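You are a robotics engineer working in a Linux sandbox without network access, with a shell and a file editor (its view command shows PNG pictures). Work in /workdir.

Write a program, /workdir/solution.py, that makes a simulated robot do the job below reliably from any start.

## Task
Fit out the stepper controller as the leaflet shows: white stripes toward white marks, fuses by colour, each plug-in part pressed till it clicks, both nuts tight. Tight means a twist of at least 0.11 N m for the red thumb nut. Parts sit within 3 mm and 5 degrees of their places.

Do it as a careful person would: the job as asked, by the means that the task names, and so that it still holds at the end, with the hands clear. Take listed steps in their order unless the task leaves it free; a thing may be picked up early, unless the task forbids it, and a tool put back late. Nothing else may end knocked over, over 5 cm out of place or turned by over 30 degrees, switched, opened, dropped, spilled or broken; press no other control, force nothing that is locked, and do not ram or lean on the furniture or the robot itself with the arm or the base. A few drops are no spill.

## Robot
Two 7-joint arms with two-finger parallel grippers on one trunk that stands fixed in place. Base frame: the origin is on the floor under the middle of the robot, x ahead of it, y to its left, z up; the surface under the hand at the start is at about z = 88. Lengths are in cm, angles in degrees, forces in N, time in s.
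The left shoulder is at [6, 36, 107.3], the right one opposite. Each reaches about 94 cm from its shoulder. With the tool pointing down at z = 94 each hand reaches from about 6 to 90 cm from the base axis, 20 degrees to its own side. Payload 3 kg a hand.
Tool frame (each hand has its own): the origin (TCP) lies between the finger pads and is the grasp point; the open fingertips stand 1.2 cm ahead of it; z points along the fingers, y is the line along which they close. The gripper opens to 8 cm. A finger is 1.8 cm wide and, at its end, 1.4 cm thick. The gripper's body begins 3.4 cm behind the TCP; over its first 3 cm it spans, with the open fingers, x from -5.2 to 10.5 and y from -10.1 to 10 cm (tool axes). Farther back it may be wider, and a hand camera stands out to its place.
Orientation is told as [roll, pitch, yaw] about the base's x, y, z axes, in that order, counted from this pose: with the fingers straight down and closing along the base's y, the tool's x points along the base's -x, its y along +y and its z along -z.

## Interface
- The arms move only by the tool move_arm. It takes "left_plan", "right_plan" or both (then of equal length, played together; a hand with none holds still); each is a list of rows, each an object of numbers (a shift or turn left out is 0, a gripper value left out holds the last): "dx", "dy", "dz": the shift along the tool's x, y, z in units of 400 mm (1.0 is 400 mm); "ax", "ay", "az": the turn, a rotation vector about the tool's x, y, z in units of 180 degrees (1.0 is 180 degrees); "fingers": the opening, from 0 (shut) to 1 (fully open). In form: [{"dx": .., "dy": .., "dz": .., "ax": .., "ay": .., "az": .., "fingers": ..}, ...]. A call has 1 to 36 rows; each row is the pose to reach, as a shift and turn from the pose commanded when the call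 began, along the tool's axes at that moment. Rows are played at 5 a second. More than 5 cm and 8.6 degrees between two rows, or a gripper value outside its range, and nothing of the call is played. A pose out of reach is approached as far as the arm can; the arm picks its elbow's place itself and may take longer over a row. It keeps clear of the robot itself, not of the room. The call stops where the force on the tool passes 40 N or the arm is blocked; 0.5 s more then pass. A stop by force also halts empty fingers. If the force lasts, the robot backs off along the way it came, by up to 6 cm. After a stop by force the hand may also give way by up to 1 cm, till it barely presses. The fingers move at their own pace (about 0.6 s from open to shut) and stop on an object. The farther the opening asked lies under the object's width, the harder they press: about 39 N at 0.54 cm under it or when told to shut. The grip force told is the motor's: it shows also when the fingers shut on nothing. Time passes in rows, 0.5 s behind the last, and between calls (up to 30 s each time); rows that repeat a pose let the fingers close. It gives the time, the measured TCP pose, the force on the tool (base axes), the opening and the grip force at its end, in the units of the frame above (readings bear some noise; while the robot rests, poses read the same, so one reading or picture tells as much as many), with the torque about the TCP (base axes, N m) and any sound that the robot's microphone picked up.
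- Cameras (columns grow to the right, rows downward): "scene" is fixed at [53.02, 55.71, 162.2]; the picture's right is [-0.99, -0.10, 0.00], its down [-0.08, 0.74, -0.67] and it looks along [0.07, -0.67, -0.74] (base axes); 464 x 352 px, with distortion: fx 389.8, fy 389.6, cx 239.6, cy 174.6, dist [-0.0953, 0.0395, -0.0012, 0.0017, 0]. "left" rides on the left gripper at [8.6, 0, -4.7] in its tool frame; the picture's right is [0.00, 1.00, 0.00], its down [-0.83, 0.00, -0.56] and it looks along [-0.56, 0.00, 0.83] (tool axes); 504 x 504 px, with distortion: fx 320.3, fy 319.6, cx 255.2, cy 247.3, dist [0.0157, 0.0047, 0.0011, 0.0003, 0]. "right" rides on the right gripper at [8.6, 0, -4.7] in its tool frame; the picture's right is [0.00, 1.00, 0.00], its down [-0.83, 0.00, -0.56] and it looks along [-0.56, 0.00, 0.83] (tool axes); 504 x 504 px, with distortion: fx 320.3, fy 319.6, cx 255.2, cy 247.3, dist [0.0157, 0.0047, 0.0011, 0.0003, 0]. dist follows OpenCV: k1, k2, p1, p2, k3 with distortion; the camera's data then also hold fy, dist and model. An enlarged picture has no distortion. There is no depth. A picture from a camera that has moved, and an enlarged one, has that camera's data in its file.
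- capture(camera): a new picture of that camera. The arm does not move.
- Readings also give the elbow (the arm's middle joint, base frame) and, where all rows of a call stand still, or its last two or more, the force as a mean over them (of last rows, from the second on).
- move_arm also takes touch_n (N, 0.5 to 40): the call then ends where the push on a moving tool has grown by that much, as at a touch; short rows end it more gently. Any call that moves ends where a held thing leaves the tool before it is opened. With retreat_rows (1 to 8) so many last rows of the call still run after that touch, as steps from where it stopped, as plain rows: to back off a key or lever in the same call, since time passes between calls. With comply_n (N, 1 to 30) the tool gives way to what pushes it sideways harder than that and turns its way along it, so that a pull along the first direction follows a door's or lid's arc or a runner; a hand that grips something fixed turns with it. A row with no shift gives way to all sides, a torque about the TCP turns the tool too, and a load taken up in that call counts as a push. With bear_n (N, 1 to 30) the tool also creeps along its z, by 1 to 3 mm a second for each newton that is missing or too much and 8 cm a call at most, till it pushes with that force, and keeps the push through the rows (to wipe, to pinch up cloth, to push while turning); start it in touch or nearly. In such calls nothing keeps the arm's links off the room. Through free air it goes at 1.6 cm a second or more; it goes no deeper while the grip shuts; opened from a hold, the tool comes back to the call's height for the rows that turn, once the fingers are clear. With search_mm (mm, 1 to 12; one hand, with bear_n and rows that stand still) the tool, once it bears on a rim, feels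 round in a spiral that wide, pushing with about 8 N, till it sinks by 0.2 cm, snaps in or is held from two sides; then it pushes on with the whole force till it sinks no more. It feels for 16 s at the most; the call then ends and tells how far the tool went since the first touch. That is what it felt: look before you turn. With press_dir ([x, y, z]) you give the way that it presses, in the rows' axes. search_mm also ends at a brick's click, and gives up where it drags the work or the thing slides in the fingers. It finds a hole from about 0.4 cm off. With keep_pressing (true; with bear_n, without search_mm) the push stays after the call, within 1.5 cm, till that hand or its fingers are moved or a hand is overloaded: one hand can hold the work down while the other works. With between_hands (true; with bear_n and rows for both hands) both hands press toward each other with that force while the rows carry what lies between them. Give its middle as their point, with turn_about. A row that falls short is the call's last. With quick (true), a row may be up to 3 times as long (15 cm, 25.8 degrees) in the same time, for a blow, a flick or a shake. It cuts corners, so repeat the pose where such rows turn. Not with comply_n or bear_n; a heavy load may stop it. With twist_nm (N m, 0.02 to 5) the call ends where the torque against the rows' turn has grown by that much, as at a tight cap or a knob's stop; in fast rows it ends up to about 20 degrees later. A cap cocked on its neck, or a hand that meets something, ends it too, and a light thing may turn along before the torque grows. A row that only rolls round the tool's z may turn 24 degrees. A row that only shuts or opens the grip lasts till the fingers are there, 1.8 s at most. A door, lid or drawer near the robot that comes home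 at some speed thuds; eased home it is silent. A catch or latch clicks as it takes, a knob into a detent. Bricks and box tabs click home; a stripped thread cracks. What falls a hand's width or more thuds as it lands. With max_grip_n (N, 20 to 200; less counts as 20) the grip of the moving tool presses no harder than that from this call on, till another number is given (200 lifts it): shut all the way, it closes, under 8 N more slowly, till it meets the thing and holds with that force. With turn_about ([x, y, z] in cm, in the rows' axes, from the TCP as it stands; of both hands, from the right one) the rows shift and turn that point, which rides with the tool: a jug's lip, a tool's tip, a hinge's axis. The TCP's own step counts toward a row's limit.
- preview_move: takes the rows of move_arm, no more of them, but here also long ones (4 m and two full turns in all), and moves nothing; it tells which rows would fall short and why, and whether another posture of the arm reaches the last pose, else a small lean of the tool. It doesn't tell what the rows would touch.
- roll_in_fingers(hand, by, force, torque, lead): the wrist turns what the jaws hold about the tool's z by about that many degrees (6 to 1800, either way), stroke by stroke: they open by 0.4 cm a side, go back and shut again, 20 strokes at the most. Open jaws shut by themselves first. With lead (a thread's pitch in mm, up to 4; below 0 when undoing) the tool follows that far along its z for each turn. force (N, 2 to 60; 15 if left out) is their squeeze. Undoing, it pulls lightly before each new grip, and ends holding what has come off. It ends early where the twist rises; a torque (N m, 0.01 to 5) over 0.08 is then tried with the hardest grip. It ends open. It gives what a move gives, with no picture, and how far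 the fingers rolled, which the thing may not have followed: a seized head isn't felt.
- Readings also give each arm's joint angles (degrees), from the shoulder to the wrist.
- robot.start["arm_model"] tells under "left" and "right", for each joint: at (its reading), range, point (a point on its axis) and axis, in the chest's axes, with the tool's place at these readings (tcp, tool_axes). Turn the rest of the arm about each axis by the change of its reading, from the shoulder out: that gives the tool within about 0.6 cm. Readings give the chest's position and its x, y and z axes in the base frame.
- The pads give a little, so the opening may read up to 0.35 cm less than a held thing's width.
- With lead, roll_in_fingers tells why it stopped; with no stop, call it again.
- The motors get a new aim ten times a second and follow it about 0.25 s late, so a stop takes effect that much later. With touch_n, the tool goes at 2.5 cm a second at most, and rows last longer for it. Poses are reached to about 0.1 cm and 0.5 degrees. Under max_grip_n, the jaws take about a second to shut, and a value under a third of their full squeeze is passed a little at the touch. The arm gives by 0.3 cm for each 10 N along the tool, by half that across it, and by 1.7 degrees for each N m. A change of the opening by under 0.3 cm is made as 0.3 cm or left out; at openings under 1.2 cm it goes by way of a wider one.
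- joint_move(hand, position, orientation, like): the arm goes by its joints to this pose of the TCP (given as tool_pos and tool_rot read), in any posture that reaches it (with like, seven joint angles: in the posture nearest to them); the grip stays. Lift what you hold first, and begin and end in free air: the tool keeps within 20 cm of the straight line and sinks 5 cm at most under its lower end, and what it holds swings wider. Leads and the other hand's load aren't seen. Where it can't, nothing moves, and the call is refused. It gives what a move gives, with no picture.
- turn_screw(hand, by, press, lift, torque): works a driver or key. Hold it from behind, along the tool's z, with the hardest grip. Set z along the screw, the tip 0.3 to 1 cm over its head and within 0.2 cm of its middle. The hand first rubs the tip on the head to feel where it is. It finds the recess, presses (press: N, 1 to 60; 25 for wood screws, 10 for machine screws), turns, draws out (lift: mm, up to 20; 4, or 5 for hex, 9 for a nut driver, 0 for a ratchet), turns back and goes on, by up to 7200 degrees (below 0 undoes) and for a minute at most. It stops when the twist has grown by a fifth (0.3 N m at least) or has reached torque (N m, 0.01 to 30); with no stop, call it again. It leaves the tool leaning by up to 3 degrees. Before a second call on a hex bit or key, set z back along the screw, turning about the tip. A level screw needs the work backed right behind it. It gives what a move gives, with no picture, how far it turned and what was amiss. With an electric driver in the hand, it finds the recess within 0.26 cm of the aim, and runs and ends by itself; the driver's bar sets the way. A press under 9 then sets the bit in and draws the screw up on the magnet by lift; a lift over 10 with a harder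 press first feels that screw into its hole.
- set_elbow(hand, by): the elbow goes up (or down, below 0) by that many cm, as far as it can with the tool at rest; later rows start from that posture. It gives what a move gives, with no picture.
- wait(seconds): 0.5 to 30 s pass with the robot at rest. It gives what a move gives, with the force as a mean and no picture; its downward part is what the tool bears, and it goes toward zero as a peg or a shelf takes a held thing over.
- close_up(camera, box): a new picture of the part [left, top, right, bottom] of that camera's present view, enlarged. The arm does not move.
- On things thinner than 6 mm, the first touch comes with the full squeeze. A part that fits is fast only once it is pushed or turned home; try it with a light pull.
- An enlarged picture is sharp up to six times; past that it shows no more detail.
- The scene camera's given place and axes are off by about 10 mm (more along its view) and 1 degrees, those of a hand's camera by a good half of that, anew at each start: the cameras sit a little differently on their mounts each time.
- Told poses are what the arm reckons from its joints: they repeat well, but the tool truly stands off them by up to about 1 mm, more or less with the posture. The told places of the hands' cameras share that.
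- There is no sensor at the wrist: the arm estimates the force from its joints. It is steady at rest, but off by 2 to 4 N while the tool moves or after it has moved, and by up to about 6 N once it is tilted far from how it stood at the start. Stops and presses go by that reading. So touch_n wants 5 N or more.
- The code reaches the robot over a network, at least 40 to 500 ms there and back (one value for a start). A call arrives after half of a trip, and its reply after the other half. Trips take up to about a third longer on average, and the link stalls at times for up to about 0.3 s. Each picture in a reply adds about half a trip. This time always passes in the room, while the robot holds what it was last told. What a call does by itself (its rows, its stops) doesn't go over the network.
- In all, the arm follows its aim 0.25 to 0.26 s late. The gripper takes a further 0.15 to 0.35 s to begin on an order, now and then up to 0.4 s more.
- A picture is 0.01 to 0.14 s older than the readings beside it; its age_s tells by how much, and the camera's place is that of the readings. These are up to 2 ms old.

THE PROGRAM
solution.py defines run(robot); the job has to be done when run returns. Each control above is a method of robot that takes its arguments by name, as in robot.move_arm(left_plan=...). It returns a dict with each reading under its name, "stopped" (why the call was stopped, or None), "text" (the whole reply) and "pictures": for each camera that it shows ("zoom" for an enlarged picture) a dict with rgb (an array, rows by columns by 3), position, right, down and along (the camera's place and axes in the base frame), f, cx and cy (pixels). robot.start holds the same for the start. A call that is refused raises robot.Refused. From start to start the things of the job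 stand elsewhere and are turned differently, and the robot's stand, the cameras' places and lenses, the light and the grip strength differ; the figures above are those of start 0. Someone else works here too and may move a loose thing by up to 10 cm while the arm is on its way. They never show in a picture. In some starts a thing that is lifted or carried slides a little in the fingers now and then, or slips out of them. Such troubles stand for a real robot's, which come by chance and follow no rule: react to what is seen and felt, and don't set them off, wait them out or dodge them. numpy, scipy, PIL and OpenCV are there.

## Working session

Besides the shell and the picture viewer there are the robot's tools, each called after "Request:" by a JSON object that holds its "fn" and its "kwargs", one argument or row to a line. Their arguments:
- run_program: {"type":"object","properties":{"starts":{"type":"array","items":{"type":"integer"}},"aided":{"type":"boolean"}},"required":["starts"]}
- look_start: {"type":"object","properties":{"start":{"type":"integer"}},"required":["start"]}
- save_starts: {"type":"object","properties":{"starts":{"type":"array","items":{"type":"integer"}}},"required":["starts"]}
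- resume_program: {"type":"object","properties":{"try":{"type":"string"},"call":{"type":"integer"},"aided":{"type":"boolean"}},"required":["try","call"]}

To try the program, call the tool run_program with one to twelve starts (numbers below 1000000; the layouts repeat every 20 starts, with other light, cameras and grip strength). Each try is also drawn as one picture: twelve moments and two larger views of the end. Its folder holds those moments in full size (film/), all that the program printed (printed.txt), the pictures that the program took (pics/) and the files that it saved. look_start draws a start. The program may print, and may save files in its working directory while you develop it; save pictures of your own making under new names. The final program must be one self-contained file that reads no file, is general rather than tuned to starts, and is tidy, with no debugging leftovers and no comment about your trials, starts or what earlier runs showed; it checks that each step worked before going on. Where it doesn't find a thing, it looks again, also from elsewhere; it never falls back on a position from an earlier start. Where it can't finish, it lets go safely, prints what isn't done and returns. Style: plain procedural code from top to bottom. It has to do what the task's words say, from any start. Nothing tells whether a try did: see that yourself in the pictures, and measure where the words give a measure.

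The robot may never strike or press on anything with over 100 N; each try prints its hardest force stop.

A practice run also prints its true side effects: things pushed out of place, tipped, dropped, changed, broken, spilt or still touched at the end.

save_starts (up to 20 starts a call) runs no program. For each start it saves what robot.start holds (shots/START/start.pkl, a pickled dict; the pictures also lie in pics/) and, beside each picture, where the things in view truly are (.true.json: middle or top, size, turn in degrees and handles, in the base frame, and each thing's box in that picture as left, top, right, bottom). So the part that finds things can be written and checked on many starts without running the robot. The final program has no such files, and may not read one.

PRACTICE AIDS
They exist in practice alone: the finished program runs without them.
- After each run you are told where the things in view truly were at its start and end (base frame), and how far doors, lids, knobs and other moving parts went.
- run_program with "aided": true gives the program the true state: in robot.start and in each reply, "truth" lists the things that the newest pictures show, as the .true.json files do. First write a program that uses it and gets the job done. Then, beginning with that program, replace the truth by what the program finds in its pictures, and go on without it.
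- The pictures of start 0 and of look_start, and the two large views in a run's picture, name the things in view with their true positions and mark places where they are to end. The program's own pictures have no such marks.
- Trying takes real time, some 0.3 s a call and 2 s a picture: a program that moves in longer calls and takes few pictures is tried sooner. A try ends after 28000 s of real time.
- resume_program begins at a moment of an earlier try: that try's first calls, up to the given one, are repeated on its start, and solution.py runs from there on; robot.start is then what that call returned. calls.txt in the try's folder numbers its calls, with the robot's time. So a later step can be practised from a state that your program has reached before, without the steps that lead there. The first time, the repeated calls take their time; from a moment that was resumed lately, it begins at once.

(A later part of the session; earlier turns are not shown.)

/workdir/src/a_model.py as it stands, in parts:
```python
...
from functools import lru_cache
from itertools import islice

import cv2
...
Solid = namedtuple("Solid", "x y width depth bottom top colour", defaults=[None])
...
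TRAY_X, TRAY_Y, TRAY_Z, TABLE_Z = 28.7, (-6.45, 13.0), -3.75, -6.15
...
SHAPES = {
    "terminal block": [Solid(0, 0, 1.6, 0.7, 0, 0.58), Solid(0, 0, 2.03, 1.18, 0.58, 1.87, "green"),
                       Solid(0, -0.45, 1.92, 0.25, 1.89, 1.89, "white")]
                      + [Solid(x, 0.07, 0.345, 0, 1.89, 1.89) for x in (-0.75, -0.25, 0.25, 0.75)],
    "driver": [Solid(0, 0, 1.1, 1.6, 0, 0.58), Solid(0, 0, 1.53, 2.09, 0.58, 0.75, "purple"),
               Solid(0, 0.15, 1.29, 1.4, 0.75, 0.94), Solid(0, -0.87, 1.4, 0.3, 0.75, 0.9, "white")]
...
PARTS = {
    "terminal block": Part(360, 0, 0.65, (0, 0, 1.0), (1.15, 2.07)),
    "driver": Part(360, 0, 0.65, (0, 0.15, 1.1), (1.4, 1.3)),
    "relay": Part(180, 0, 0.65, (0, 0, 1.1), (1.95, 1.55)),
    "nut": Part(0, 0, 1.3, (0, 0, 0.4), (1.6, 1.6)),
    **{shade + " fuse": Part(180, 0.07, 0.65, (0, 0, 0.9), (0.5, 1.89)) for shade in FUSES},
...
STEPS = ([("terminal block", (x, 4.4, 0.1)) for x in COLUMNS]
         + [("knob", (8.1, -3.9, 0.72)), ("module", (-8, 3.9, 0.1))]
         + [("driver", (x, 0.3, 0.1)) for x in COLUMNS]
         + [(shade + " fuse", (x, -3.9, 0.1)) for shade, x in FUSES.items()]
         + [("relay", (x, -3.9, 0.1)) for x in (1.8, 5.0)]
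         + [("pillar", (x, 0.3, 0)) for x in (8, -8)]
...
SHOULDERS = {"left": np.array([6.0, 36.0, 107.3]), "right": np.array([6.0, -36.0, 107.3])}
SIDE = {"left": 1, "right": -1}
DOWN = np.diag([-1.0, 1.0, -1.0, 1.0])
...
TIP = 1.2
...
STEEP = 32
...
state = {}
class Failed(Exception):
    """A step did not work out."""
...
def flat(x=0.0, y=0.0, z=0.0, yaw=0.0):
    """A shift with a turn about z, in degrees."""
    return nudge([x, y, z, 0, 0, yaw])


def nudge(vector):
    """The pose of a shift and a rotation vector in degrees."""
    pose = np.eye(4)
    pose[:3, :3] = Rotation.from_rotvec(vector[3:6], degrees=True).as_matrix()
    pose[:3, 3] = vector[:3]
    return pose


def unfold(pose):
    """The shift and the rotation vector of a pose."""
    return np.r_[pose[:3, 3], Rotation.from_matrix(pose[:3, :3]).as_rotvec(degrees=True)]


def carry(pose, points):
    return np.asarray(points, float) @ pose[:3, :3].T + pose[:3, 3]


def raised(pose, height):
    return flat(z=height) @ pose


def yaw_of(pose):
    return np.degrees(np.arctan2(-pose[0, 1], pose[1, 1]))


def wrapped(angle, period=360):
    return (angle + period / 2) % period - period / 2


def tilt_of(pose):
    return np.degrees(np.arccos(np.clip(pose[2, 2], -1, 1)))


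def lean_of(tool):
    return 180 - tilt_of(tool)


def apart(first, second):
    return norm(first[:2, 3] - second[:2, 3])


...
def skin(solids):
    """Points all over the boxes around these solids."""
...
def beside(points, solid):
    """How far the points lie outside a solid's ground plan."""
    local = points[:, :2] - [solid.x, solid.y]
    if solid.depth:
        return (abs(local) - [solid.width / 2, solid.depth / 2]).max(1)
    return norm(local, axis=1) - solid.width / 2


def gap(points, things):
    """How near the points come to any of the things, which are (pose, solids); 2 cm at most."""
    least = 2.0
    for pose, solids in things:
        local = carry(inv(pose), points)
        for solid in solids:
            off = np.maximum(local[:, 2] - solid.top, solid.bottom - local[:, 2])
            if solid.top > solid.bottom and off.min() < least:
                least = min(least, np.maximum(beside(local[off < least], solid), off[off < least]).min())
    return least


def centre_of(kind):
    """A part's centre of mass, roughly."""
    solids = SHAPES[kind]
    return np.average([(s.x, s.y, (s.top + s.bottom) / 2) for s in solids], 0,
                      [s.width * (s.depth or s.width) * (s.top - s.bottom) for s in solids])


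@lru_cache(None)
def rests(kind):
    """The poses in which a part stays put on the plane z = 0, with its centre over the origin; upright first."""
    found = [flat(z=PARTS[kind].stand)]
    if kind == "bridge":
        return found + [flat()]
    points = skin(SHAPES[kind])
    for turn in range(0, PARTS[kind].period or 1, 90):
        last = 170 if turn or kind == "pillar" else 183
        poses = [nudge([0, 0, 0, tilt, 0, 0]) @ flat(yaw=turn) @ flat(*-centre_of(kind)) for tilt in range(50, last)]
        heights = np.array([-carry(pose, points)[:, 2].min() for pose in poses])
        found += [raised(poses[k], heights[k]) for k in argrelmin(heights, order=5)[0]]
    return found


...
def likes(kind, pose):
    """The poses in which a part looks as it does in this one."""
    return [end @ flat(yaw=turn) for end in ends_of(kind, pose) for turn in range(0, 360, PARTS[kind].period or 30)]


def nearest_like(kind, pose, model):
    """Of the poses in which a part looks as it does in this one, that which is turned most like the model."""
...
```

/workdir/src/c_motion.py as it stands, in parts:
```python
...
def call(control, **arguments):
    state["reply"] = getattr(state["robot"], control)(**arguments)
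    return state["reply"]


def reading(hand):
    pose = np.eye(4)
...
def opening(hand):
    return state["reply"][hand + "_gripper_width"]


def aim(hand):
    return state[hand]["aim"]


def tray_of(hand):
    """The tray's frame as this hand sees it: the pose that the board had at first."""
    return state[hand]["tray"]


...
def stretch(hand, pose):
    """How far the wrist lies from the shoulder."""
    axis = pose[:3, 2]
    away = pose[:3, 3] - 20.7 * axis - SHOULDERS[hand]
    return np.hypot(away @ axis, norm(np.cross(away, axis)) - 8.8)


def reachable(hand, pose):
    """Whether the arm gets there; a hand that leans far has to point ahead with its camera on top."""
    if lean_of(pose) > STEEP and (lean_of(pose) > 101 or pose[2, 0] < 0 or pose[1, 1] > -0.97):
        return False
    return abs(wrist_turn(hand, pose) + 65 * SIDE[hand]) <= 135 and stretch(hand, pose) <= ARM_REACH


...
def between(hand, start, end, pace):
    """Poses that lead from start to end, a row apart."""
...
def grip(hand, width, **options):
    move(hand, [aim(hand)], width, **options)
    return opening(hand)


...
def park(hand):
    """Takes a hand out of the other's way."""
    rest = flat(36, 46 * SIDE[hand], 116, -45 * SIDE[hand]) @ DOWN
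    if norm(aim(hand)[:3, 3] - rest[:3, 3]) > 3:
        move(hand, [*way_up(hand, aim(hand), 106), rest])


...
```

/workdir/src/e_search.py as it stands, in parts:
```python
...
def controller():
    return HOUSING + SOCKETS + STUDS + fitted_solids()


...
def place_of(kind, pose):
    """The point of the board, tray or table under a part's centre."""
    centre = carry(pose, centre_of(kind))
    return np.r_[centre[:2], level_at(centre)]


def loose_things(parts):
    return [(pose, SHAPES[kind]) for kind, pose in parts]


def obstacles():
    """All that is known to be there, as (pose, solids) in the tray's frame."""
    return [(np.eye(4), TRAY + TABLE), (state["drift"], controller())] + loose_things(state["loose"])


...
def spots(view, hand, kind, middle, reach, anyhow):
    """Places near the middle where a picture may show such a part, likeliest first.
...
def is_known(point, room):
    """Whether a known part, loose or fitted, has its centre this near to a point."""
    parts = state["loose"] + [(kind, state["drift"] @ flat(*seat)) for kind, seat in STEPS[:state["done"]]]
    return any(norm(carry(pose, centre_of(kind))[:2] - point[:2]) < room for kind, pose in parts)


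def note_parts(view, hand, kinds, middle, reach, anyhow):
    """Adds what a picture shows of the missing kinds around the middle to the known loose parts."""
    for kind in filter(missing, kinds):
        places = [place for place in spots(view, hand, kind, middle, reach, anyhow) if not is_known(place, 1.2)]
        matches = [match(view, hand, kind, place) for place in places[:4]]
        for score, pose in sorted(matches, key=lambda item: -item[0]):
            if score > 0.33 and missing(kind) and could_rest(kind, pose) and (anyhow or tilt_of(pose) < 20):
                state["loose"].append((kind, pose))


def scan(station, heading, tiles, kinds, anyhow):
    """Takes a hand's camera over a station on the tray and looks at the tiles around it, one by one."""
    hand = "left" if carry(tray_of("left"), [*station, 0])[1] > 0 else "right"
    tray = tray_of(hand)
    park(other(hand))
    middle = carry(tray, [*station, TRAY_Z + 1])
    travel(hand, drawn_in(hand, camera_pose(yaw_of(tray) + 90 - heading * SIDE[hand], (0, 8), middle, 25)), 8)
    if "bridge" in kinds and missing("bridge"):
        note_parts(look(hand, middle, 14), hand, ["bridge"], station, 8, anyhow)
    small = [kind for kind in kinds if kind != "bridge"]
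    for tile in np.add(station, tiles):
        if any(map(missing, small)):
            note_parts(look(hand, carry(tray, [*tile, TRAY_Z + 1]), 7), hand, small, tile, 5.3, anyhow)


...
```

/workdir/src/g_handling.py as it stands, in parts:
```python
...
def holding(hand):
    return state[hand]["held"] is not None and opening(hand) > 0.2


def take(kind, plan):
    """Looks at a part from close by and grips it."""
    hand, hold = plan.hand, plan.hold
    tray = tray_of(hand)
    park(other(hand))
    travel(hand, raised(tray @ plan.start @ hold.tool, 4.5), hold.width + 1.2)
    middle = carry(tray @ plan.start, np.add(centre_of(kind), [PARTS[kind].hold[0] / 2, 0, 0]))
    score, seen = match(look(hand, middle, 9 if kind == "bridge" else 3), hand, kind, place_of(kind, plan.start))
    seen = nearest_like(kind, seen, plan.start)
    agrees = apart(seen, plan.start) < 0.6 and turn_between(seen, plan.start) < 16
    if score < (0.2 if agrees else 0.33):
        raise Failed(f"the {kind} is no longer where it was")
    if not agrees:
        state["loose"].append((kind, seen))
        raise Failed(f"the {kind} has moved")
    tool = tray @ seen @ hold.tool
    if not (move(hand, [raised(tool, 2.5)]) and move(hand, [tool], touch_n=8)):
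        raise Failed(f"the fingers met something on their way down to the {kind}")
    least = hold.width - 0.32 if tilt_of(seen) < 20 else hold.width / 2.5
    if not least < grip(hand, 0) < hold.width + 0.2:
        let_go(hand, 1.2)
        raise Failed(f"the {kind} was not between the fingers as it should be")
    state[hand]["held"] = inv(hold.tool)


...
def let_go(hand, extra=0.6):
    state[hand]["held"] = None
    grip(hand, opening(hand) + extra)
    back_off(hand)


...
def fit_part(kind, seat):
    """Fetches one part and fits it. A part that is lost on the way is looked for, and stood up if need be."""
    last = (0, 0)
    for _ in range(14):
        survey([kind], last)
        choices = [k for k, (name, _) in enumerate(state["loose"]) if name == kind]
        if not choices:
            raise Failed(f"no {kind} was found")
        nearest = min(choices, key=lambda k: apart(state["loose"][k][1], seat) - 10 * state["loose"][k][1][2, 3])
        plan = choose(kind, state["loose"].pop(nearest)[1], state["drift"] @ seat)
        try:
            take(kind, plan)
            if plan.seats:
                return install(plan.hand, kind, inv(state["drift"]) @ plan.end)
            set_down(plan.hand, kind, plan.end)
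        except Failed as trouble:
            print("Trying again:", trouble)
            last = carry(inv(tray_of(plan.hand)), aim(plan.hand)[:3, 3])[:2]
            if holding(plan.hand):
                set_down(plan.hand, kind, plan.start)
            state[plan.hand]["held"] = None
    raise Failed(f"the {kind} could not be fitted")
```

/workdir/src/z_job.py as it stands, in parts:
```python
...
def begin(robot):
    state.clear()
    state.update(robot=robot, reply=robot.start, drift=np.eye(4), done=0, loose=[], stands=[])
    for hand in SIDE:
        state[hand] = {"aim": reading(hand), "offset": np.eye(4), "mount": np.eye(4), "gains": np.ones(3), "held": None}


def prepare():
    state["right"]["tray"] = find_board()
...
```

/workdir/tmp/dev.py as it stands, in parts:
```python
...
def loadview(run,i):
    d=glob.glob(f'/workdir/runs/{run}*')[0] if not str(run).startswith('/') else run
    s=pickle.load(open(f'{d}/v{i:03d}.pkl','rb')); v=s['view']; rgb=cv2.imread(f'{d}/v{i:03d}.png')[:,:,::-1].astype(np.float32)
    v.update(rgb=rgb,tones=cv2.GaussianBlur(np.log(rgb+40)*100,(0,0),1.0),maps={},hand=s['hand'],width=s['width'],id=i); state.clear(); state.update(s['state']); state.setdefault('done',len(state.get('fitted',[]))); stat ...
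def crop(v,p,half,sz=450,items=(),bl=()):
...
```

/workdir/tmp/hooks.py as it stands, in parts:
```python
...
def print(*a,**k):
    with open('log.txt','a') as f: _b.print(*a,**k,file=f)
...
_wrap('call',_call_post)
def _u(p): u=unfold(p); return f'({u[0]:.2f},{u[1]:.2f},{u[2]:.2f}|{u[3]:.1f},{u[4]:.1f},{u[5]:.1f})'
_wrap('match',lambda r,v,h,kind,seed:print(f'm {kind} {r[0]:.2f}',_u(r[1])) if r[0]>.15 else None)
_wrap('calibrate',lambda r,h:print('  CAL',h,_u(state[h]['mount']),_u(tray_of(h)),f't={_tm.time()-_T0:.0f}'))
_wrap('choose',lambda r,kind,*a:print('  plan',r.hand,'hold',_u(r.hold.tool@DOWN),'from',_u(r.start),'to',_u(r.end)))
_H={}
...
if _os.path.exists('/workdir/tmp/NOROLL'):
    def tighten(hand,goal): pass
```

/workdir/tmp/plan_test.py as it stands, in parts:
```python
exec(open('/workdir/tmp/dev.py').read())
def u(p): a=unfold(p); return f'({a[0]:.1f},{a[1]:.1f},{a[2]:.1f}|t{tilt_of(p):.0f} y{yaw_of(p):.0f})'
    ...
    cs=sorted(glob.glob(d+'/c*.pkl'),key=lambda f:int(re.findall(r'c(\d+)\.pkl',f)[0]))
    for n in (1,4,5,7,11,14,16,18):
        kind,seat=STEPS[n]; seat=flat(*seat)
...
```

```bash
cd /workdir && cat > src/f_planning.py <<'EOF'
# ---------------------------------------------------------------- choosing a hand and a hold

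# tool: the tool's pose in the part's frame. grade: what the hold is good for.
Hold = namedtuple("Hold", "cost tool width grade")
Grasp = namedtuple("Grasp", "cost hand hold start")
Plan = namedtuple("Plan", "hand hold start end seats")
SHIFTING, TURNING, SEATING = range(3)


def hand_points(width):
    """Points on the hand's skin, with the jaws this far apart, in the tool's frame."""
    body = [Solid(0, 0, 4.8, 20.4, -9, -3.4), Solid(-3.85, 0, 2.9, 3.6, -9, -4.2), Solid(6.5, 0, 8.2, 4.6, -8, -3.4)]
    return skin(body + [Solid(0, side * (width + thick) / 2, 1.9, thick, top, tip) for side in (-1, 1)
                        for thick, top, tip in ((1.5, -0.6, TIP), (2.0, -1.4, -0.6), (2.55, -3.4, -1.4))])


def top_holds(kind, turn):
    """The ways to hold a standing part by its top, with the jaws at this turn from its y."""
    part = PARTS[kind]
    x, y, z = part.hold
    found = []
    for lean in (0,) if kind == "nut" else (0, -5, 5, -10, 10):
        for shift in (0, -0.35, 0.35) if part.period else (0,):
            tips = flat(x, y, z + 0.9 * np.sin(np.radians(abs(lean))), turn) @ DOWN @ nudge([shift, 0, 0, 0, lean, 0])
            found.append(Hold(abs(lean) / 8 + 2 * abs(shift), tips @ flat(z=-TIP), part.widths[turn // 90 % 2],
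                              SEATING if turn % 180 == 0 or kind == "bridge" else TURNING))
    return found


def side_holds(kind, turn, pose):
    """The ways to hold from above a part that has fallen over, with the jaws at this turn from its y."""
    jaws = (pose @ flat(yaw=turn))[:3, 1]
    if abs(jaws[2]) > 0.2:
        return []
    points = carry(pose, skin(SHAPES[kind]))
    down = jaws[2] * jaws - [0, 0, 1]
    frame = np.eye(4)
    frame[:3, :3] = np.stack([np.cross(jaws, down / norm(down)), jaws, down / norm(down)], 1)
    found = []
    for lean in (0, -9, -17, 15):
        for shift in (0, -0.4, 0.4, 0.8):
            tool = frame @ nudge([shift, 0, 0, 0, lean, 0])
            tool[:3, 3] += carry(pose, [0, 0, PARTS[kind].hold[2] + 0.75])
            tips = points[:, 2].min() + 0.14 + 0.95 * abs(tool[2, 0]) + 2.8 * abs(jaws[2])
            tool = tool @ flat(z=(tips - tool[2, 3]) / tool[2, 2] - TIP)
            found.append(Hold(1 + abs(lean) / 15 + abs(shift), inv(pose) @ tool, np.ptp(points @ jaws), TURNING))
    return found


def rough_holds(kind, pose):
    """The ways to hold a part from above at any heading; it may turn as the jaws close."""
    points, centre = carry(pose, skin(SHAPES[kind])), carry(pose, centre_of(kind))
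    lowest = points[:, 2].min() + 0.15
    found = []
    for heading in range(0, 360, 20):
        for tips in {lowest, max(lowest, centre[2] - 0.2)}:
            for shift in (0, -0.6, 0.6):
                tool = flat(*centre[:2], tips + TIP, heading) @ DOWN @ flat(shift)
                width = 2 * abs((points - centre) @ tool[:3, 1]).max()
                found.append(Hold(3 + width + abs(shift), inv(pose) @ tool, width, SHIFTING))
    return [hold for hold in found if hold.width < 5]


def strain(hand, hold, pose):
    """What it costs this hand to hold a part that is at this pose in the tray's frame; infinite if it cannot."""
    tool = raised(tray_of(hand) @ pose @ hold.tool, 4.5 if pose[2, 3] < 0 else 5.3 - pose[2, 3])
    if not reachable(hand, tool):
        return np.inf
    if lean_of(tool) > STEEP:
        return lean_of(tool) / 30 + 20 / max(abs(tool[1, 3] - SHOULDERS[hand][1]), 1)
    return max(0, stretch(hand, tool) - 68.5) / 2 + stretch(hand, tool) / 50


def has_room(hold, pose, seats=False):
    """Whether the hand is clear of everything when it holds a part at this pose, and when it opens there."""
    points = carry(pose @ hold.tool, hand_points(hold.width + (0 if seats else 1.4)))
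    return gap(points, obstacles()) > (-0.05 if seats else 0.1)


def grasps(kind, start, grade):
    """The ways to take a part from this pose with a hold of at least this grade."""
    options = [(hold, start) for hold in rough_holds(kind, start)] if grade == SHIFTING else []
    for pose in likes(kind, start):
        for turn in range(0, 360, 90) if PARTS[kind].period else (0,):
            options += [(hold, pose) for hold in (top_holds(kind, turn) if tilt_of(pose) < 20 else side_holds(kind, turn, pose))]
    found = [Grasp(hold.cost + strain(hand, hold, pose), hand, hold, pose)
             for hold, pose in options if hold.grade >= grade for hand in SIDE]
    return [grasp for grasp in found if grasp.cost < np.inf and has_room(grasp.hold, grasp.start)]


def carries(options, ends, seats=False):
    """The ways to bring a part from one of these grasps to one of these poses, cheapest first."""
    found = []
    for cost, hand, hold, start in options:
        for end in ends:
            swing = abs(wrapped(yaw_of(end @ hold.tool) - yaw_of(start @ hold.tool))) / 400
            found.append((cost + strain(hand, hold, end) + swing, Plan(hand, hold, start, end, seats)))
    for cost, plan in sorted(found, key=lambda item: item[0]):
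        if cost < np.inf and has_room(plan.hold, plan.end, seats):
            yield plan


def free_places(kind, poses, room):
    """Those of the poses in which a part has this much room around it."""
    taken = [(state["drift"], controller())] + loose_things(state["loose"] + state["stands"])
    return [pose for pose in poses if gap(carry(raised(pose, 0.15), skin(SHAPES[kind])), taken) > room]


def stands_for(kind):
    """The empty holders or supports that take a part of this kind."""
    return [pose for name, pose in state["stands"]
            if PARTS[name].stand == PARTS[kind].stand and not is_known(pose[:2, 3], 1.0)]


def on_tray(kind, rest, start):
    """Poses on bare tray for a part that rests this way, the nearest to the start first."""
    if PARTS[kind].stand and tilt_of(rest) < 20:
        return stands_for(kind)
    places = [flat(side * x, y, TRAY_Z) for side in (-1, 1) for x in (15, 18.5, 22, 25.5) for y in (-2.5, 1.5, 5.5, 9.5)]
    poses = [place @ flat(yaw=turn) @ rest for place in sorted(places, key=lambda place: apart(place, start))
             for turn in range(0, 360 if PARTS[kind].period or 20 < tilt_of(rest) < 160 else 1, 90)]
    return free_places(kind, poses, 1.2)


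def on_ledge(kind, rest):
    """Poses on the bare strips at the board's front, where a level hand can put a part down."""
    poses = [state["drift"] @ flat(x, y, 0, turn) @ rest
             for y in (-2.3, -5.25, -5.45) for x in (-4.4, -1.4) for turn in range(0, 360, 90)]
    return free_places(kind, poses, 0.1)


def advances(kind, start, seat):
    """The carries that bring a part on: to its seat if it stands, else a quarter turn nearer to standing."""
    if tilt_of(start) < 20:
        ends = [pose for pose in likes(kind, seat) if tilt_of(pose) < 20 and abs(wrapped(yaw_of(pose), 180)) < 10]
        return carries(grasps(kind, start, SEATING), ends, True)
    if tilt_of(start) > 140:
        ends = [pose for rest in rests(kind) if 80 < tilt_of(rest) < 120 for pose in on_ledge(kind, rest)]
    elif PARTS[kind].stand:
        ends = [pose for stand in stands_for(kind) for pose in likes(kind, stand)]
    else:
        ends = on_ledge(kind, flat())
    return carries(grasps(kind, start, TURNING), ends)


def choose(kind, start, seat):
    """A carry that brings a part on, or else takes it to a place on the tray from where there is one."""
    options = [nearest_like(kind, start, flat(yaw=turn) @ rest) for rest in rests(kind) for turn in range(0, 360, 30)]
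    rest = min(rests(kind), key=lambda rest: min(norm(rest[2, :3] - pose[2, :3]) for pose in options))
    if abs(tilt_of(rest) - tilt_of(start)) < 8:
        for plan in advances(kind, start, seat):
            return plan
    options = grasps(kind, start, SHIFTING)
    for place in on_tray(kind, rest, start):
        for plan in islice(carries(options, likes(kind, place)), 1):
            if lean_of(plan.end @ plan.hold.tool) <= STEEP and any(advances(kind, place, seat)):
                return plan
    raise Failed(f"no hand can bring the {kind} to its place")


EOF
python3 - <<'EOF'
p='/workdir/src/f_planning.py'; s=open(p).read()
s=s.replace('''    options = [nearest_like(kind, start, flat(yaw=turn) @ rest) for rest in rests(kind) for turn in range(0, 360, 30)]
    rest = min(rests(kind), key=lambda rest: min(norm(rest[2, :3] - pose[2, :3]) for pose in options))
''','''    rest = min(rests(kind), key=lambda rest: min(norm(rest[2, :3] - pose[2, :3]) for pose in likes(kind, start)))
''')
s=s.replace('''        for plan in islice(carries(options, likes(kind, place)), 1):
            if lean_of(plan.end @ plan.hold.tool) <= STEEP and any(advances(kind, place, seat)):
                return plan
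''','''        plan = next(carries(options, likes(kind, place)), None)
        if plan and any(advances(kind, place, seat)):
            return plan
''')
open(p,'w').write(s)
p='/workdir/src/a_model.py'; s=open(p).read()
s=s.replace('from itertools import islice\n','')
open(p,'w').write(s)
EOF
timeout 560 python3 tmp/plan_test.py 0 018_start33 > tmp/o1.txt 2>&1 & cd /workdir; timeout 560 python3 tmp/plan_test.py 1 018_start44 > tmp/o2.txt 2>&1; wait; sed 's/|t/ t/g' tmp/o1.txt | cut -c1-210; echo; grep -E "FAILED|Error|pillar|nut" tmp/o2.txt | cut -c1-200
```

```text
termin (-20.9,-0.5,-3.8 t0 y15): | l L0>0 to (1.7,4.4,0.1 t0 y-0) 0s
termin (-11.7,7.5,-3.2 t90 y-31): | l L0>0 to (-15.0,6.6,-3.2 t90 y-0) | l L0>90 to (-1.4,-2.3,0.0 t0 y180) | l L0>0 to (-15.0,5.5,-3.8 t0 y-0) | l L0>0 to (1.7,4.4,0.1 t0 y-0) 5s
termin (-20.5,5.5,-1.9 t180 y16): | l L9>81 to (-4.4,-6.3,1.0 t90 y-90) | l L0>0 to (-15.0,6.6,-2.7 t90 y90) | l L0>90 to (-4.4,-5.5,0.0 t0 y-90) | l L0>0 to (1.7,4.4,0.1 t0 y-0) 6s
termin (-25.1,7.7,-2.7 t90 y91): | l L0>0 to (-25.5,10.6,-2.7 t90 y90) | l L0>90 to (-4.4,-5.5,0.0 t0 y-90) | l L0>0 to (1.7,4.4,0.1 t0 y-0) 4s
termin (-14.2,6.2,-3.2 t90 y-14): | l L0>90 to (-1.4,-2.3,0.0 t0 y-0) | l L0>0 to (1.7,4.4,0.1 t0 y-0) 1s
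termin (-16.4,2.5,-2.7 t90 y-80): | l L0>0 to (-15.0,6.6,-2.7 t90 y-90) | l L0>90 to (-4.4,-5.5,0.0 t0 y90) | l L0>0 to (1.7,4.4,0.1 t0 y-0) 5s
knob (13.7,4.7,-3.8 t0 y-127): | r L0>0 to (8.1,-3.9,0.7 t0 y180) 1s
knob (20.6,1.8,-2.9 t90 y-1): | l L0>0 to (18.5,4.7,-2.9 t90 y180) | r L0>90 to (-4.4,-5.5,0.0 t0 y-90) | l L0>0 to (8.1,-3.9,0.7 t0 y-0) 6s
knob (25.7,4.9,-2.1 t180 y54): FAILED 51s
module (-21.6,1.1,-3.8 t0 y49): | l L0>0 to (-8.0,3.9,0.1 t0 y-0) 0s
module (-22.2,2.8,-2.2 t180 y-68): | l L0>77 to (-4.5,-6.0,1.0 t103 y-90) | l L0>0 to (-14.3,1.4,-2.7 t103 y-0) | l L9>94 to (-1.4,-5.5,0.0 t0 y-90) | l L0>0 to (-8.0,3.9,0.1 t0 y-0) 5s
module (-18.5,8.1,-3.2 t63 y66): | l L0>63 to (-1.4,-2.3,0.0 t0 y-90) | l L0>0 to (-8.0,3.9,0.1 t0 y-0) 1s
module (-17.7,3.2,-2.7 t103 y-154): | l L0>0 to (-17.8,1.4,-2.7 t103 y-0) | l L9>94 to (-1.4,-5.5,0.0 t0 y-90) | l L0>0 to (-8.0,3.9,0.1 t0 y-0) 4s
module (-20.8,-0.1,-2.6 t63 y-39): FAILED 35s
module (-24.0,-1.5,-2.0 t114 y-136): FAILED 34s
module (-12.5,7.0,-3.2 t63 y-167): | l L0>63 to (-1.4,-2.3,0.0 t0 y90) | l L0>0 to (-8.0,3.9,0.1 t0 y-0) 1s
module (-15.7,8.0,-2.7 t103 y-69): | l L0>0 to (-15.1,10.2,-2.7 t103 y-90) | l L9>94 to (-4.4,-5.5,0.0 t0 y90) | l L0>0 to (-8.0,3.9,0.1 t0 y-0) 3s
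driver (-16.7,-2.0,-3.8 t0 y162): | l L5>5 to (-15.0,-2.5,-3.8 t0 y-0) | l L0>0 to (1.7,0.3,0.1 t0 y-0) 2s
driver (-23.4,-0.3,-3.0 t67 y19): | l L0>67 to (-1.4,-2.3,0.0 t0 y180) | l L5>5 to (-15.0,-2.5,-3.8 t0 y-0) | l L0>0 to (1.7,0.3,0.1 t0 y-0) 3s
driver (-18.1,-0.8,-2.5 t114 y-147): | l L0>0 to (-17.7,1.5,-2.5 t114 y90) | l L17>97 to (-1.4,-5.5,0.0 t0 y180) | l L5>5 to (-15.0,-2.5,-3.8 t0 y-0) | l L0>0 to (1.7,0.3,0.1 t0 y-0) 6s
driver (-20.1,-0.1,-1.8 t180 y62): | l L9>57 to (-1.4,-3.1,1.3 t114 y-0) | l L0>0 to (-14.2,1.5,-2.5 t114 y90) | l L17>97 to (-1.4,-5.5,0.0 t0 y180) | l L5>5 to (-15.0,-2.5,-3.8 t0 y-0) | l L0>0 to (1.7,0.3,0.1
driver (-15.4,7.8,-3.2 t70 y-139): | l L0>0 to (-15.0,10.3,-3.2 t70 y90) | l L0>70 to (-1.4,-2.3,0.0 t0 y-90) | l L0>0 to (1.7,0.3,0.1 t0 y-0) 3s
driver (-13.1,4.9,-2.9 t95 y64): | l L0>0 to (-14.2,5.5,-2.9 t95 y-0) | l L0>95 to (-1.4,-5.2,0.0 t0 y-90) | l L0>0 to (1.7,0.3,0.1 t0 y-0) 3s
driver (-18.2,7.7,-3.0 t67 y-0): | l L0>67 to (-1.4,-2.3,0.0 t0 y-0) | l L0>0 to (1.7,0.3,0.1 t0 y-0) 1s
driver (-17.9,4.8,-2.6 t99 y-2): | l L0>0 to (-18.5,4.7,-2.6 t99 y-180) | l L17>82 to (-1.4,-2.3,0.0 t0 y-0) | l L0>0 to (1.7,0.3,0.1 t0 y-0) 3s
driver (-24.5,2.1,-3.2 t70 y-177): | l L0>70 to (-1.4,-2.3,0.0 t0 y90) | l L0>0 to (1.7,0.3,0.1 t0 y-0) 1s
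driver (-18.2,3.1,-2.9 t95 y-167): | l L0>95 to (-1.4,-5.2,0.0 t0 y90) | l L0>0 to (1.7,0.3,0.1 t0 y-0) 1s
blue f (18.9,5.3,-3.5 t90 y-104): | l L0>0 to (17.4,5.5,-3.5 t90 y90) | r L17>73 to (18.0,-4.6,-3.7 t0 y-180) | r L0>0 to (-4.4,-3.9,0.1 t0 y180) 6s
blue f (25.0,-2.5,-1.9 t180 y82): | r L0>90 to (-4.4,-6.6,0.9 t90 y-90) FAILED 64s
blue f (24.9,9.7,-2.8 t90 y95): FAILED 77s
relay (24.1,8.8,-3.8 t0 y-15): | r L0>0 to (25.5,9.5,-3.8 t0 y-0) | r L0>0 to (5.0,-3.9,0.1 t0 y-0) 5s
relay (14.8,9.5,-2.8 t90 y-40): | r L0>0 to (15.0,10.7,-2.8 t90 y-0) | r L0>90 to (-4.4,-5.5,0.0 t0 y180) | l L0>0 to (-18.5,-2.5,-3.8 t0 y180) | l L0>0 to (5.0,-3.9,0.1 t0 y180) 15s
relay (23.5,2.2,-1.6 t180 y-96): | r L0>90 to (-4.4,-6.6,0.8 t90 y-90) | l L0>0 to (-13.8,-2.5,-3.0 t90 y-0) | l L0>90 to (-4.4,-5.2,0.0 t0 y-90) | l L0>0 to (5.0,-3.9,0.1 t0 y-0) 7s
relay (22.1,7.9,-3.0 t90 y-174): | r L0>90 to (-4.4,-5.5,0.0 t0 y-90) | l L0>0 to (5.0,-3.9,0.1 t0 y-0) 1s
pillar (-19.5,1.8,-3.8 t0 y-25): | l L0>0 to (-8.0,0.3,0.0 t0 y-0) 1s
pillar (-11.6,4.4,-3.0 t90 y-139): | l L0>90 to (-4.4,-5.2,0.0 t0 y-90) | l L0>0 to (-8.0,0.3,0.0 t0 y-0) 1s
nut (12.4,5.3,-3.8 t0 y6): | r L0>0 to (-8.0,0.3,3.3 t0 y180) 0s
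nut (22.8,3.2,-3.3 t56 y-26): | r L0>0 to (22.0,6.0,-3.3 t56 y90) | r L17>39 to (-4.4,-2.3,0.0 t0 y-90) FAILED 7s
nut (12.7,7.5,-3.0 t90 y24): | r L0>0 to (15.0,10.2,-3.0 t90 y-0) | r L0>90 to (-4.4,-5.5,0.0 t0 y-90) | l L0>0 to (-8.0,0.3,3.3 t0 y-0) 3s
nut (16.8,1.6,-2.6 t180 y168): FAILED 68s

knob (19.2,-2.5,-2.1|t180 y44): FAILED 17s
module (-13.4,6.4,-2.6|t63 y66): FAILED 18s
module (-22.4,-1.3,-2.0|t114 y-71): FAILED 14s
driver (-12.4,-1.3,-3.2|t70 y62): FAILED 2s
blue f (21.8,-2.3,-1.9|t180 y-45): | r L9>81 to (-4.4,-6.6,0.9|t90 y-90) FAILED 48s
blue f (17.6,3.5,-2.8|t90 y-106): FAILED 30s
pillar (-25.6,6.1,-3.8|t0 y-75): | l L0>0 to (-8.0,0.3,0.0|t0 y-0) 1s
pillar (-21.9,5.1,-3.0|t90 y-30): | l L0>90 to (-4.4,-5.2,0.0|t0 y-90) | l L0>0 to (-8.0,0.3,0.0|t0 y-0) 1s
nut (21.7,2.5,-3.8|t0 y28): | r L0>0 to (-8.0,0.3,3.3|t0 y180) 0s
nut (18.4,-0.9,-3.3|t56 y48): | r L0>0 to (18.0,1.5,-3.3|t56 y180) | r L17>39 to (-4.4,-2.3,0.0|t0 y-90) FAILED 5s
nut (18.5,6.0,-3.0|t90 y106): | r L0>90 to (-4.4,-5.5,0.0|t0 y-90) | l L0>0 to (-8.0,0.3,3.3|t0 y-0) 0s
nut (22.8,2.8,-2.5|t180 y-126): FAILED 35s
```

```bash
cd /workdir && python3 - <<'EOF'
p='/workdir/src/f_planning.py'; s=open(p).read()
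a=s.index('def on_ledge(')
s=s[:a]+'''def on_ledge(kind, rest):
    """Poses on the bare strips at the board's front, where a level hand can put a part down and a hand take it again."""
    poses = [state["drift"] @ flat(x, y, 0, turn) @ rest
             for y in (-2.3, -5.25, -5.45) for x in (-4.4, -1.4) for turn in range(0, 360, 90)]
    return [pose for pose in free_places(kind, poses, 0.1) if grasps(kind, pose, SHIFTING)]


def next_poses(kind, rest, seat):
    """Where a part that rests this way goes next: to its seat if it stands, else a quarter turn nearer to standing."""
    if tilt_of(rest) < 20:
        return [pose for pose in likes(kind, seat) if tilt_of(pose) < 20 and abs(wrapped(yaw_of(pose), 180)) < 10]
    if tilt_of(rest) > 140:
        return [pose for side in rests(kind) if 80 < tilt_of(side) < 120 for pose in on_ledge(kind, side)]
    if PARTS[kind].stand:
        return [pose for stand in stands_for(kind) for pose in likes(kind, stand)]
    return on_ledge(kind, flat())


def choose(kind, start, seat):
    """A carry that brings a part on, or else takes it to a place on the tray from where there is one."""
    rest = min(rests(kind), key=lambda rest: min(norm(rest[2, :3] - pose[2, :3]) for pose in likes(kind, start)))
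    ends, grade = next_poses(kind, rest, seat), SEATING if tilt_of(rest) < 20 else TURNING
    if abs(tilt_of(rest) - tilt_of(start)) < 8:
        for plan in carries(grasps(kind, start, grade), ends, grade == SEATING):
            return plan
    options = grasps(kind, start, SHIFTING)
    for place in on_tray(kind, rest, start):
        plan = next(carries(options, likes(kind, place)), None)
        if plan and any(carries(grasps(kind, place, grade), ends, grade == SEATING)):
            return plan
    raise Failed(f"no hand can bring the {kind} to its place")


'''
open(p,'w').write(s)
p='/workdir/src/a_model.py'; s=open(p).read()
s=s.replace('''    for turn in range(0, PARTS[kind].period or 1, 90):
        last = 170 if turn or kind == "pillar" else 183
        poses = [nudge([0, 0, 0, tilt, 0, 0]) @ flat(yaw=turn) @ flat(*-centre_of(kind)) for tilt in range(50, last)]
''','''    for turn in range(0, PARTS[kind].period or 1, 90):
        last = 170 if turn or kind == "pillar" else 183
        poses = [nudge([0, 0, 0, 0, tilt, 0]) @ flat(yaw=turn) @ flat(*-centre_of(kind)) for tilt in range(50, last)]
''')
open(p,'w').write(s)
EOF
sed -i 's/for n in (1,4,5,7,11,14,16,18)/for n in (4,14,16,18,19,1,7)/' tmp/plan_test.py
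timeout 400 python3 tmp/plan_test.py 2 018_start33 > tmp/o1.txt 2>&1 & cd /workdir; timeout 400 python3 tmp/plan_test.py 3 018_start44 > tmp/o2.txt 2>&1; wait; sed 's/|t/ t/g' tmp/o1.txt | cut -c1-210 | head -16; echo; grep -E "FAILED|Error" tmp/o1.txt tmp/o2.txt | cut -c1-200
```

```text
knob (15.7,-0.1,-3.8 t0 y-67): | r L0>0 to (8.1,-3.9,0.7 t0 y180) 1s
knob (13.4,4.6,-2.9 t90 y-98): | r L0>0 to (15.0,8.7,-2.9 t90 y90) | r L0>90 to (-4.4,-5.5,0.0 t0 y-90) | l L0>0 to (8.1,-3.9,0.7 t0 y-0) 49s
knob (21.2,3.3,-2.1 t180 y54): FAILED 86s
relay (18.1,4.7,-3.8 t0 y152): | l L0>0 to (5.0,-3.9,0.1 t0 y180) 2s
relay (21.3,9.6,-3.0 t90 y-114): | r L0>90 to (-4.4,-5.5,0.0 t0 y90) | l L0>0 to (5.0,-3.9,0.1 t0 y-0) 81s

tmp/o1.txt:knob (21.2,3.3,-2.1|t180 y54): FAILED 86s
tmp/o2.txt:knob (24.5,3.6,-2.1|t180 y170): FAILED 41s
```

```bash
cd /workdir && python3 - <<'EOF'
p='/workdir/src/f_planning.py'; s=open(p).read()
s=s.replace('''        for turn in range(0, 360, 90) if PARTS[kind].period else (0,):
            options += [(hold, pose) for hold in (top_holds(kind, turn) if tilt_of(pose) < 20 else side_holds(kind, turn, pose))]
    found = [Grasp(hold.cost + strain(hand, hold, pose), hand, hold, pose)
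             for hold, pose in options if hold.grade >= grade for hand in SIDE]
    return [grasp for grasp in found if grasp.cost < np.inf and has_room(grasp.hold, grasp.start)]
''','''        for turn in range(0, 360, 90 if PARTS[kind].period else 180):
            options += [(hold, pose) for hold in (top_holds(kind, turn) if tilt_of(pose) < 20 else side_holds(kind, turn, pose))]
    for hold, pose in options:
        found = [Grasp(hold.cost + strain(hand, hold, pose), hand, hold, pose) for hand in SIDE if hold.grade >= grade]
        if any(grasp.cost < np.inf for grasp in found) and has_room(hold, pose):
            yield from (grasp for grasp in found if grasp.cost < np.inf)
''')
s=s.replace("if grasps(kind, pose, SHIFTING)]","if any(grasps(kind, pose, SHIFTING))]")
s=s.replace("options = grasps(kind, start, SHIFTING)\n","options = list(grasps(kind, start, SHIFTING))\n")
s=s.replace("def hand_points(width):","@lru_cache(None)\ndef hand_points(width):")
s=s.replace("hand_points(hold.width + (0 if seats else 1.4))","hand_points(round(hold.width + (0 if seats else 1.4), 2))")
open(p,'w').write(s)
p='/workdir/src/a_model.py'; s=open(p).read()
s=s.replace('''        local = carry(inv(pose), points)
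        for solid in solids:
            off = np.maximum(local[:, 2] - solid.top, solid.bottom - local[:, 2])
            if solid.top > solid.bottom and off.min() < least:
                least = min(least, np.maximum(beside(local[off < least], solid), off[off < least]).min())
    return least
''','''        local = carry(inv(pose), points)
        local = local[local[:, 2] < max(solid.top for solid in solids) + least]
        for solid in solids:
            off = np.maximum(local[:, 2] - solid.top, solid.bottom - local[:, 2])
            if solid.top > solid.bottom and (off < least).any():
                least = min(least, np.maximum(beside(local[off < least], solid), off[off < least]).min())
    return least
''').replace("    least = 2.0\n","    least = 1.3\n").replace("; 2 cm at most.","; 1.3 cm at most.")
open(p,'w').write(s)
EOF
timeout 400 python3 tmp/plan_test.py 2 018_start33 > tmp/o1.txt 2>&1 & cd /workdir; timeout 400 python3 tmp/plan_test.py 3 018_start44 > tmp/o2.txt 2>&1; wait; sed 's/|t/ t/g' tmp/o1.txt | cut -c1-210 | head -18; echo; grep -E "FAILED|Error" tmp/o1.txt tmp/o2.txt | cut -c1-200; wc -l tmp/o1.txt
```

```text
knob (15.7,-0.1,-3.8 t0 y-67): | r L0>0 to (8.1,-3.9,0.7 t0 y180) 1s
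knob (13.4,4.6,-2.9 t90 y-98): | r L0>0 to (15.0,8.7,-2.9 t90 y90) | r L0>90 to (-4.4,-5.5,0.0 t0 y90) | l L0>0 to (8.1,-3.9,0.7 t0 y-0) 12s
knob (21.2,3.3,-2.1 t180 y54): | r L0>90 to (-4.4,-6.2,0.9 t90 y90) | l L9>9 to (-14.2,1.5,-2.9 t90 y180) | l L0>90 to (-4.4,-5.5,0.0 t0 y90) | l L0>0 to (8.1,-3.9,0.7 t0 y-0) 21s
relay (18.1,4.7,-3.8 t0 y152): | l L0>0 to (5.0,-3.9,0.1 t0 y180) 1s
relay (21.3,9.6,-3.0 t90 y-114): | r L0>90 to (-4.4,-5.5,0.0 t0 y90) | l L0>0 to (5.0,-3.9,0.1 t0 y-0) 7s
relay (17.5,-1.6,-1.6 t180 y125): | r L0>90 to (-4.4,-6.6,1.0 t90 y135) | l L0>0 to (-13.8,-2.5,-2.8 t90 y-135) | l L0>90 to (-4.4,-5.5,0.0 t0 y-0) | l L0>0 to (-18.5,-2.5,-3.8 t0 y-0) | l L0>0 to (5.0,-3.9,0.1
relay (19.0,8.7,-2.8 t90 y-36): | r L0>90 to (-4.4,-5.5,0.0 t0 y180) | l L0>0 to (-18.5,-2.5,-3.8 t0 y180) | l L0>0 to (5.0,-3.9,0.1 t0 y180) 14s
pillar (-16.5,8.0,-3.8 t0 y170): | l L0>0 to (-8.0,0.3,0.0 t0 y180) 1s
pillar (-22.9,-3.5,-3.1 t90 y38): | l L0>90 to (-4.4,-5.2,0.0 t0 y-90) | l L0>0 to (-8.0,0.3,0.0 t0 y-0) 13s
nut (14.8,7.5,-3.8 t0 y-115): | r L0>0 to (-8.0,0.3,3.3 t0 y-0) 0s
nut (24.3,4.1,-3.3 t56 y146): | l L15>71 to (-4.4,-5.5,0.0 t0 y90) | l L0>0 to (-8.0,0.3,3.3 t0 y-0) 7s
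nut (18.8,4.2,-3.0 t90 y-50): | r L0>90 to (-4.4,-5.5,0.0 t0 y90) | l L0>0 to (-8.0,0.3,3.3 t0 y-0) 6s
nut (18.1,7.6,-2.5 t180 y-139): | r L0>90 to (-4.4,-6.1,0.8 t90 y90) | l L0>0 to (-14.3,-2.5,-3.0 t90 y180) | l L0>90 to (-4.4,-5.2,0.0 t0 y90) | l L0>0 to (-15.0,-2.5,-3.8 t0 y60) | l L0>0 to (-8.0,0.3,3.3 t0 
nut (23.6,2.5,-3.8 t0 y-111): | r L0>0 to (8.0,0.3,3.3 t0 y-0) 0s
nut (16.6,2.3,-3.3 t56 y78): | r L0>0 to (14.5,1.5,-3.3 t56 y-0) | r L15>71 to (-4.4,-5.5,0.0 t0 y90) | l L0>0 to (8.0,0.3,3.3 t0 y-0) 15s
nut (18.1,8.2,-3.0 t90 y-59): | r L0>90 to (-4.4,-5.5,0.0 t0 y90) | l L0>0 to (8.0,0.3,3.3 t0 y-0) 6s
nut (17.4,8.7,-2.5 t180 y-147): | r L0>90 to (-4.4,-6.1,0.8 t90 y90) | l L0>0 to (-14.3,-2.5,-3.0 t90 y180) | l L0>90 to (-4.4,-5.2,0.0 t0 y90) | l L0>0 to (-15.0,-2.5,-3.8 t0 y60) | l L0>0 to (8.0,0.3,3.3 t0 y
termin (-22.7,1.3,-3.8 t0 y71): | l L0>0 to (1.7,4.4,0.1 t0 y-0) 0s

33 tmp/o1.txt
```

```bash
cd /workdir && python3 - <<'EOF'
p='/workdir/src/g_handling.py'; s=open(p).read()
s=s.replace('''    if score < (0.2 if agrees else 0.33):
        raise Failed(f"the {kind} is no longer where it was")
''','''    if score < (0.2 if agrees else 0.33):
        state["empty"].append(place_of(kind, plan.start))
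        raise Failed(f"the {kind} is not where it was seen")
''')
s=s.replace('''    least = hold.width - 0.32 if tilt_of(seen) < 20 else hold.width / 2.5
    if not least < grip(hand, 0) < hold.width + 0.2:
        let_go(hand, 1.2)
''','''    least = hold.width - 0.32 if hold.grade == SEATING else hold.width / 2.5
    if not least < grip(hand, 0) < hold.width + 0.2:
        if opening(hand) < 0.15:
            state["empty"].append(place_of(kind, seen))
        let_go(hand, 1.2)
''')
s=s.replace('''        if not choices:
            raise Failed(f"no {kind} was found")
''','''        if not choices and not state["empty"]:
            raise Failed(f"no {kind} was found")
        if not choices:
            state["empty"] = []
            continue
''')
s=s.replace('''    last = (0, 0)
    for _ in range(14):
''','''    last, state["empty"] = (0, 0), []
    for _ in range(14):
''')
open(p,'w').write(s)
p='/workdir/src/e_search.py'; s=open(p).read()
s=s.replace('''        places = [place for place in spots(view, hand, kind, middle, reach, anyhow) if not is_known(place, 1.2)]
''','''        places = [place for place in spots(view, hand, kind, middle, reach, anyhow)
                  if not is_known(place, 1.2) and all(norm(place - empty) > 1.2 for empty in state["empty"])]
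''')
s=s.replace('["bridge"], station, 8, anyhow)','["bridge"], station, 10, anyhow)')
open(p,'w').write(s)
p='/workdir/src/c_motion.py'; s=open(p).read()
s=s.replace('''    state["reply"] = getattr(state["robot"], control)(**arguments)
    return''','''    try:
        state["reply"] = getattr(state["robot"], control)(**arguments)
    except state["robot"].Refused as refusal:
        raise Failed(f"{control} was refused: {refusal}") from refusal
    return''')
open(p,'w').write(s)
p='/workdir/src/z_job.py'; s=open(p).read()
s=s.replace("loose=[], stands=[])","loose=[], stands=[], empty=[])")
s=s.replace('''    for hand in SIDE:
        park(hand)''','''    for hand in SIDE:
        if holding(hand):
            move(hand, [raised(aim(hand), -15)], touch_n=7)
            let_go(hand)
        park(hand)''')
open(p,'w').write(s)
p='/workdir/tmp/hooks.py'; s=open(p).read()
s=s.replace("    def tighten(hand,goal): pass","    def tighten(hand,goal): return True")
s=s.replace("'from',_u(r.start),'to',_u(r.end))","'g',r.hold.grade,f'w{r.hold.width:.2f}','from',_u(r.start),f'L{lean_of(r.start@r.hold.tool):.0f}','to',_u(r.end),f'L{lean_of(r.end@r.hold.tool):.0f}')")
s=s.replace("def _u(p): u=unfold(p); return f'({u[0]:.2f},{u[1]:.2f},{u[2]:.2f}|{u[3]:.1f},{u[4]:.1f},{u[5]:.1f})'","def _u(p): u=unfold(p); return f'({u[0]:.2f},{u[1]:.2f},{u[2]:.2f}|{u[3]:.1f},{u[4]:.1f},{u[5]:.1f})'+(f't{tilt_of(p):.0f}' if tilt_of(p)>15 else '')")
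open(p,'w').write(s)
p='/workdir/tmp/dev.py'; s=open(p).read()
s=s.replace("state.setdefault('done',","state.setdefault('empty',[]); state.setdefault('stands',[]); state.setdefault('done',")
open(p,'w').write(s)
EOF
cat > tmp/x_drop.py <<'EOF'

import traceback as _tb
_R=[None]; _DROP=[None]
_bring=bring
def bring(hand,kind,pose):
    if _DROP[0] is None: return _bring(hand,kind,pose)
    share,_DROP[0]=_DROP[0],None
    global move
    real=move
    def fake(h,way,**k):
        poses=[aim(h)]
        for w in way: poses+=between(h,poses[-1],w,2.5)
        n=max(2,int(share*len(poses)))
        real(h,poses[1:n],pace=2.6)
        real(h,poses[n:n+1] or poses[-1:],8,pace=2.6)
        real(h,[aim(h)],0)
        p=carry(inv(tray_of(h)),aim(h)[:3,3])
        print('DROP',kind,f'{share:.2f}',p,[l for l in state['reply']['text'].split('\n') if 'heard' in l])
        return False
    move=fake
    try: _bring(hand,kind,pose)
    finally: move=real
def work():
    _R[0]=np.random.default_rng(int(np.asarray(state['robot'].start['pictures']['scene']['rgb']).sum())+_SEED)
    chosen=_R[0].choice(20,_NDROP,replace=False)
    for n,(kind,seat) in enumerate(STEPS):
        if n<state['done']: continue
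        _DROP[0]=_R[0].uniform(0.15,0.95) if n in chosen else None
        try:
            if not fit_part(kind,flat(*seat)): print('Not done: nut loose')
        except Failed as e:
            print('Not done:',e)
            for h in SIDE:
                if holding(h): move(h,[raised(aim(h),-15)],touch_n=7); let_go(h)
        except Exception: print(_tb.format_exc())
        state['done']+=1
_SEED,_NDROP=0,4
EOF
touch tmp/NOROLL; ./build.sh dev tmp/x_drop.py && echo ok
```

```text
ok
```

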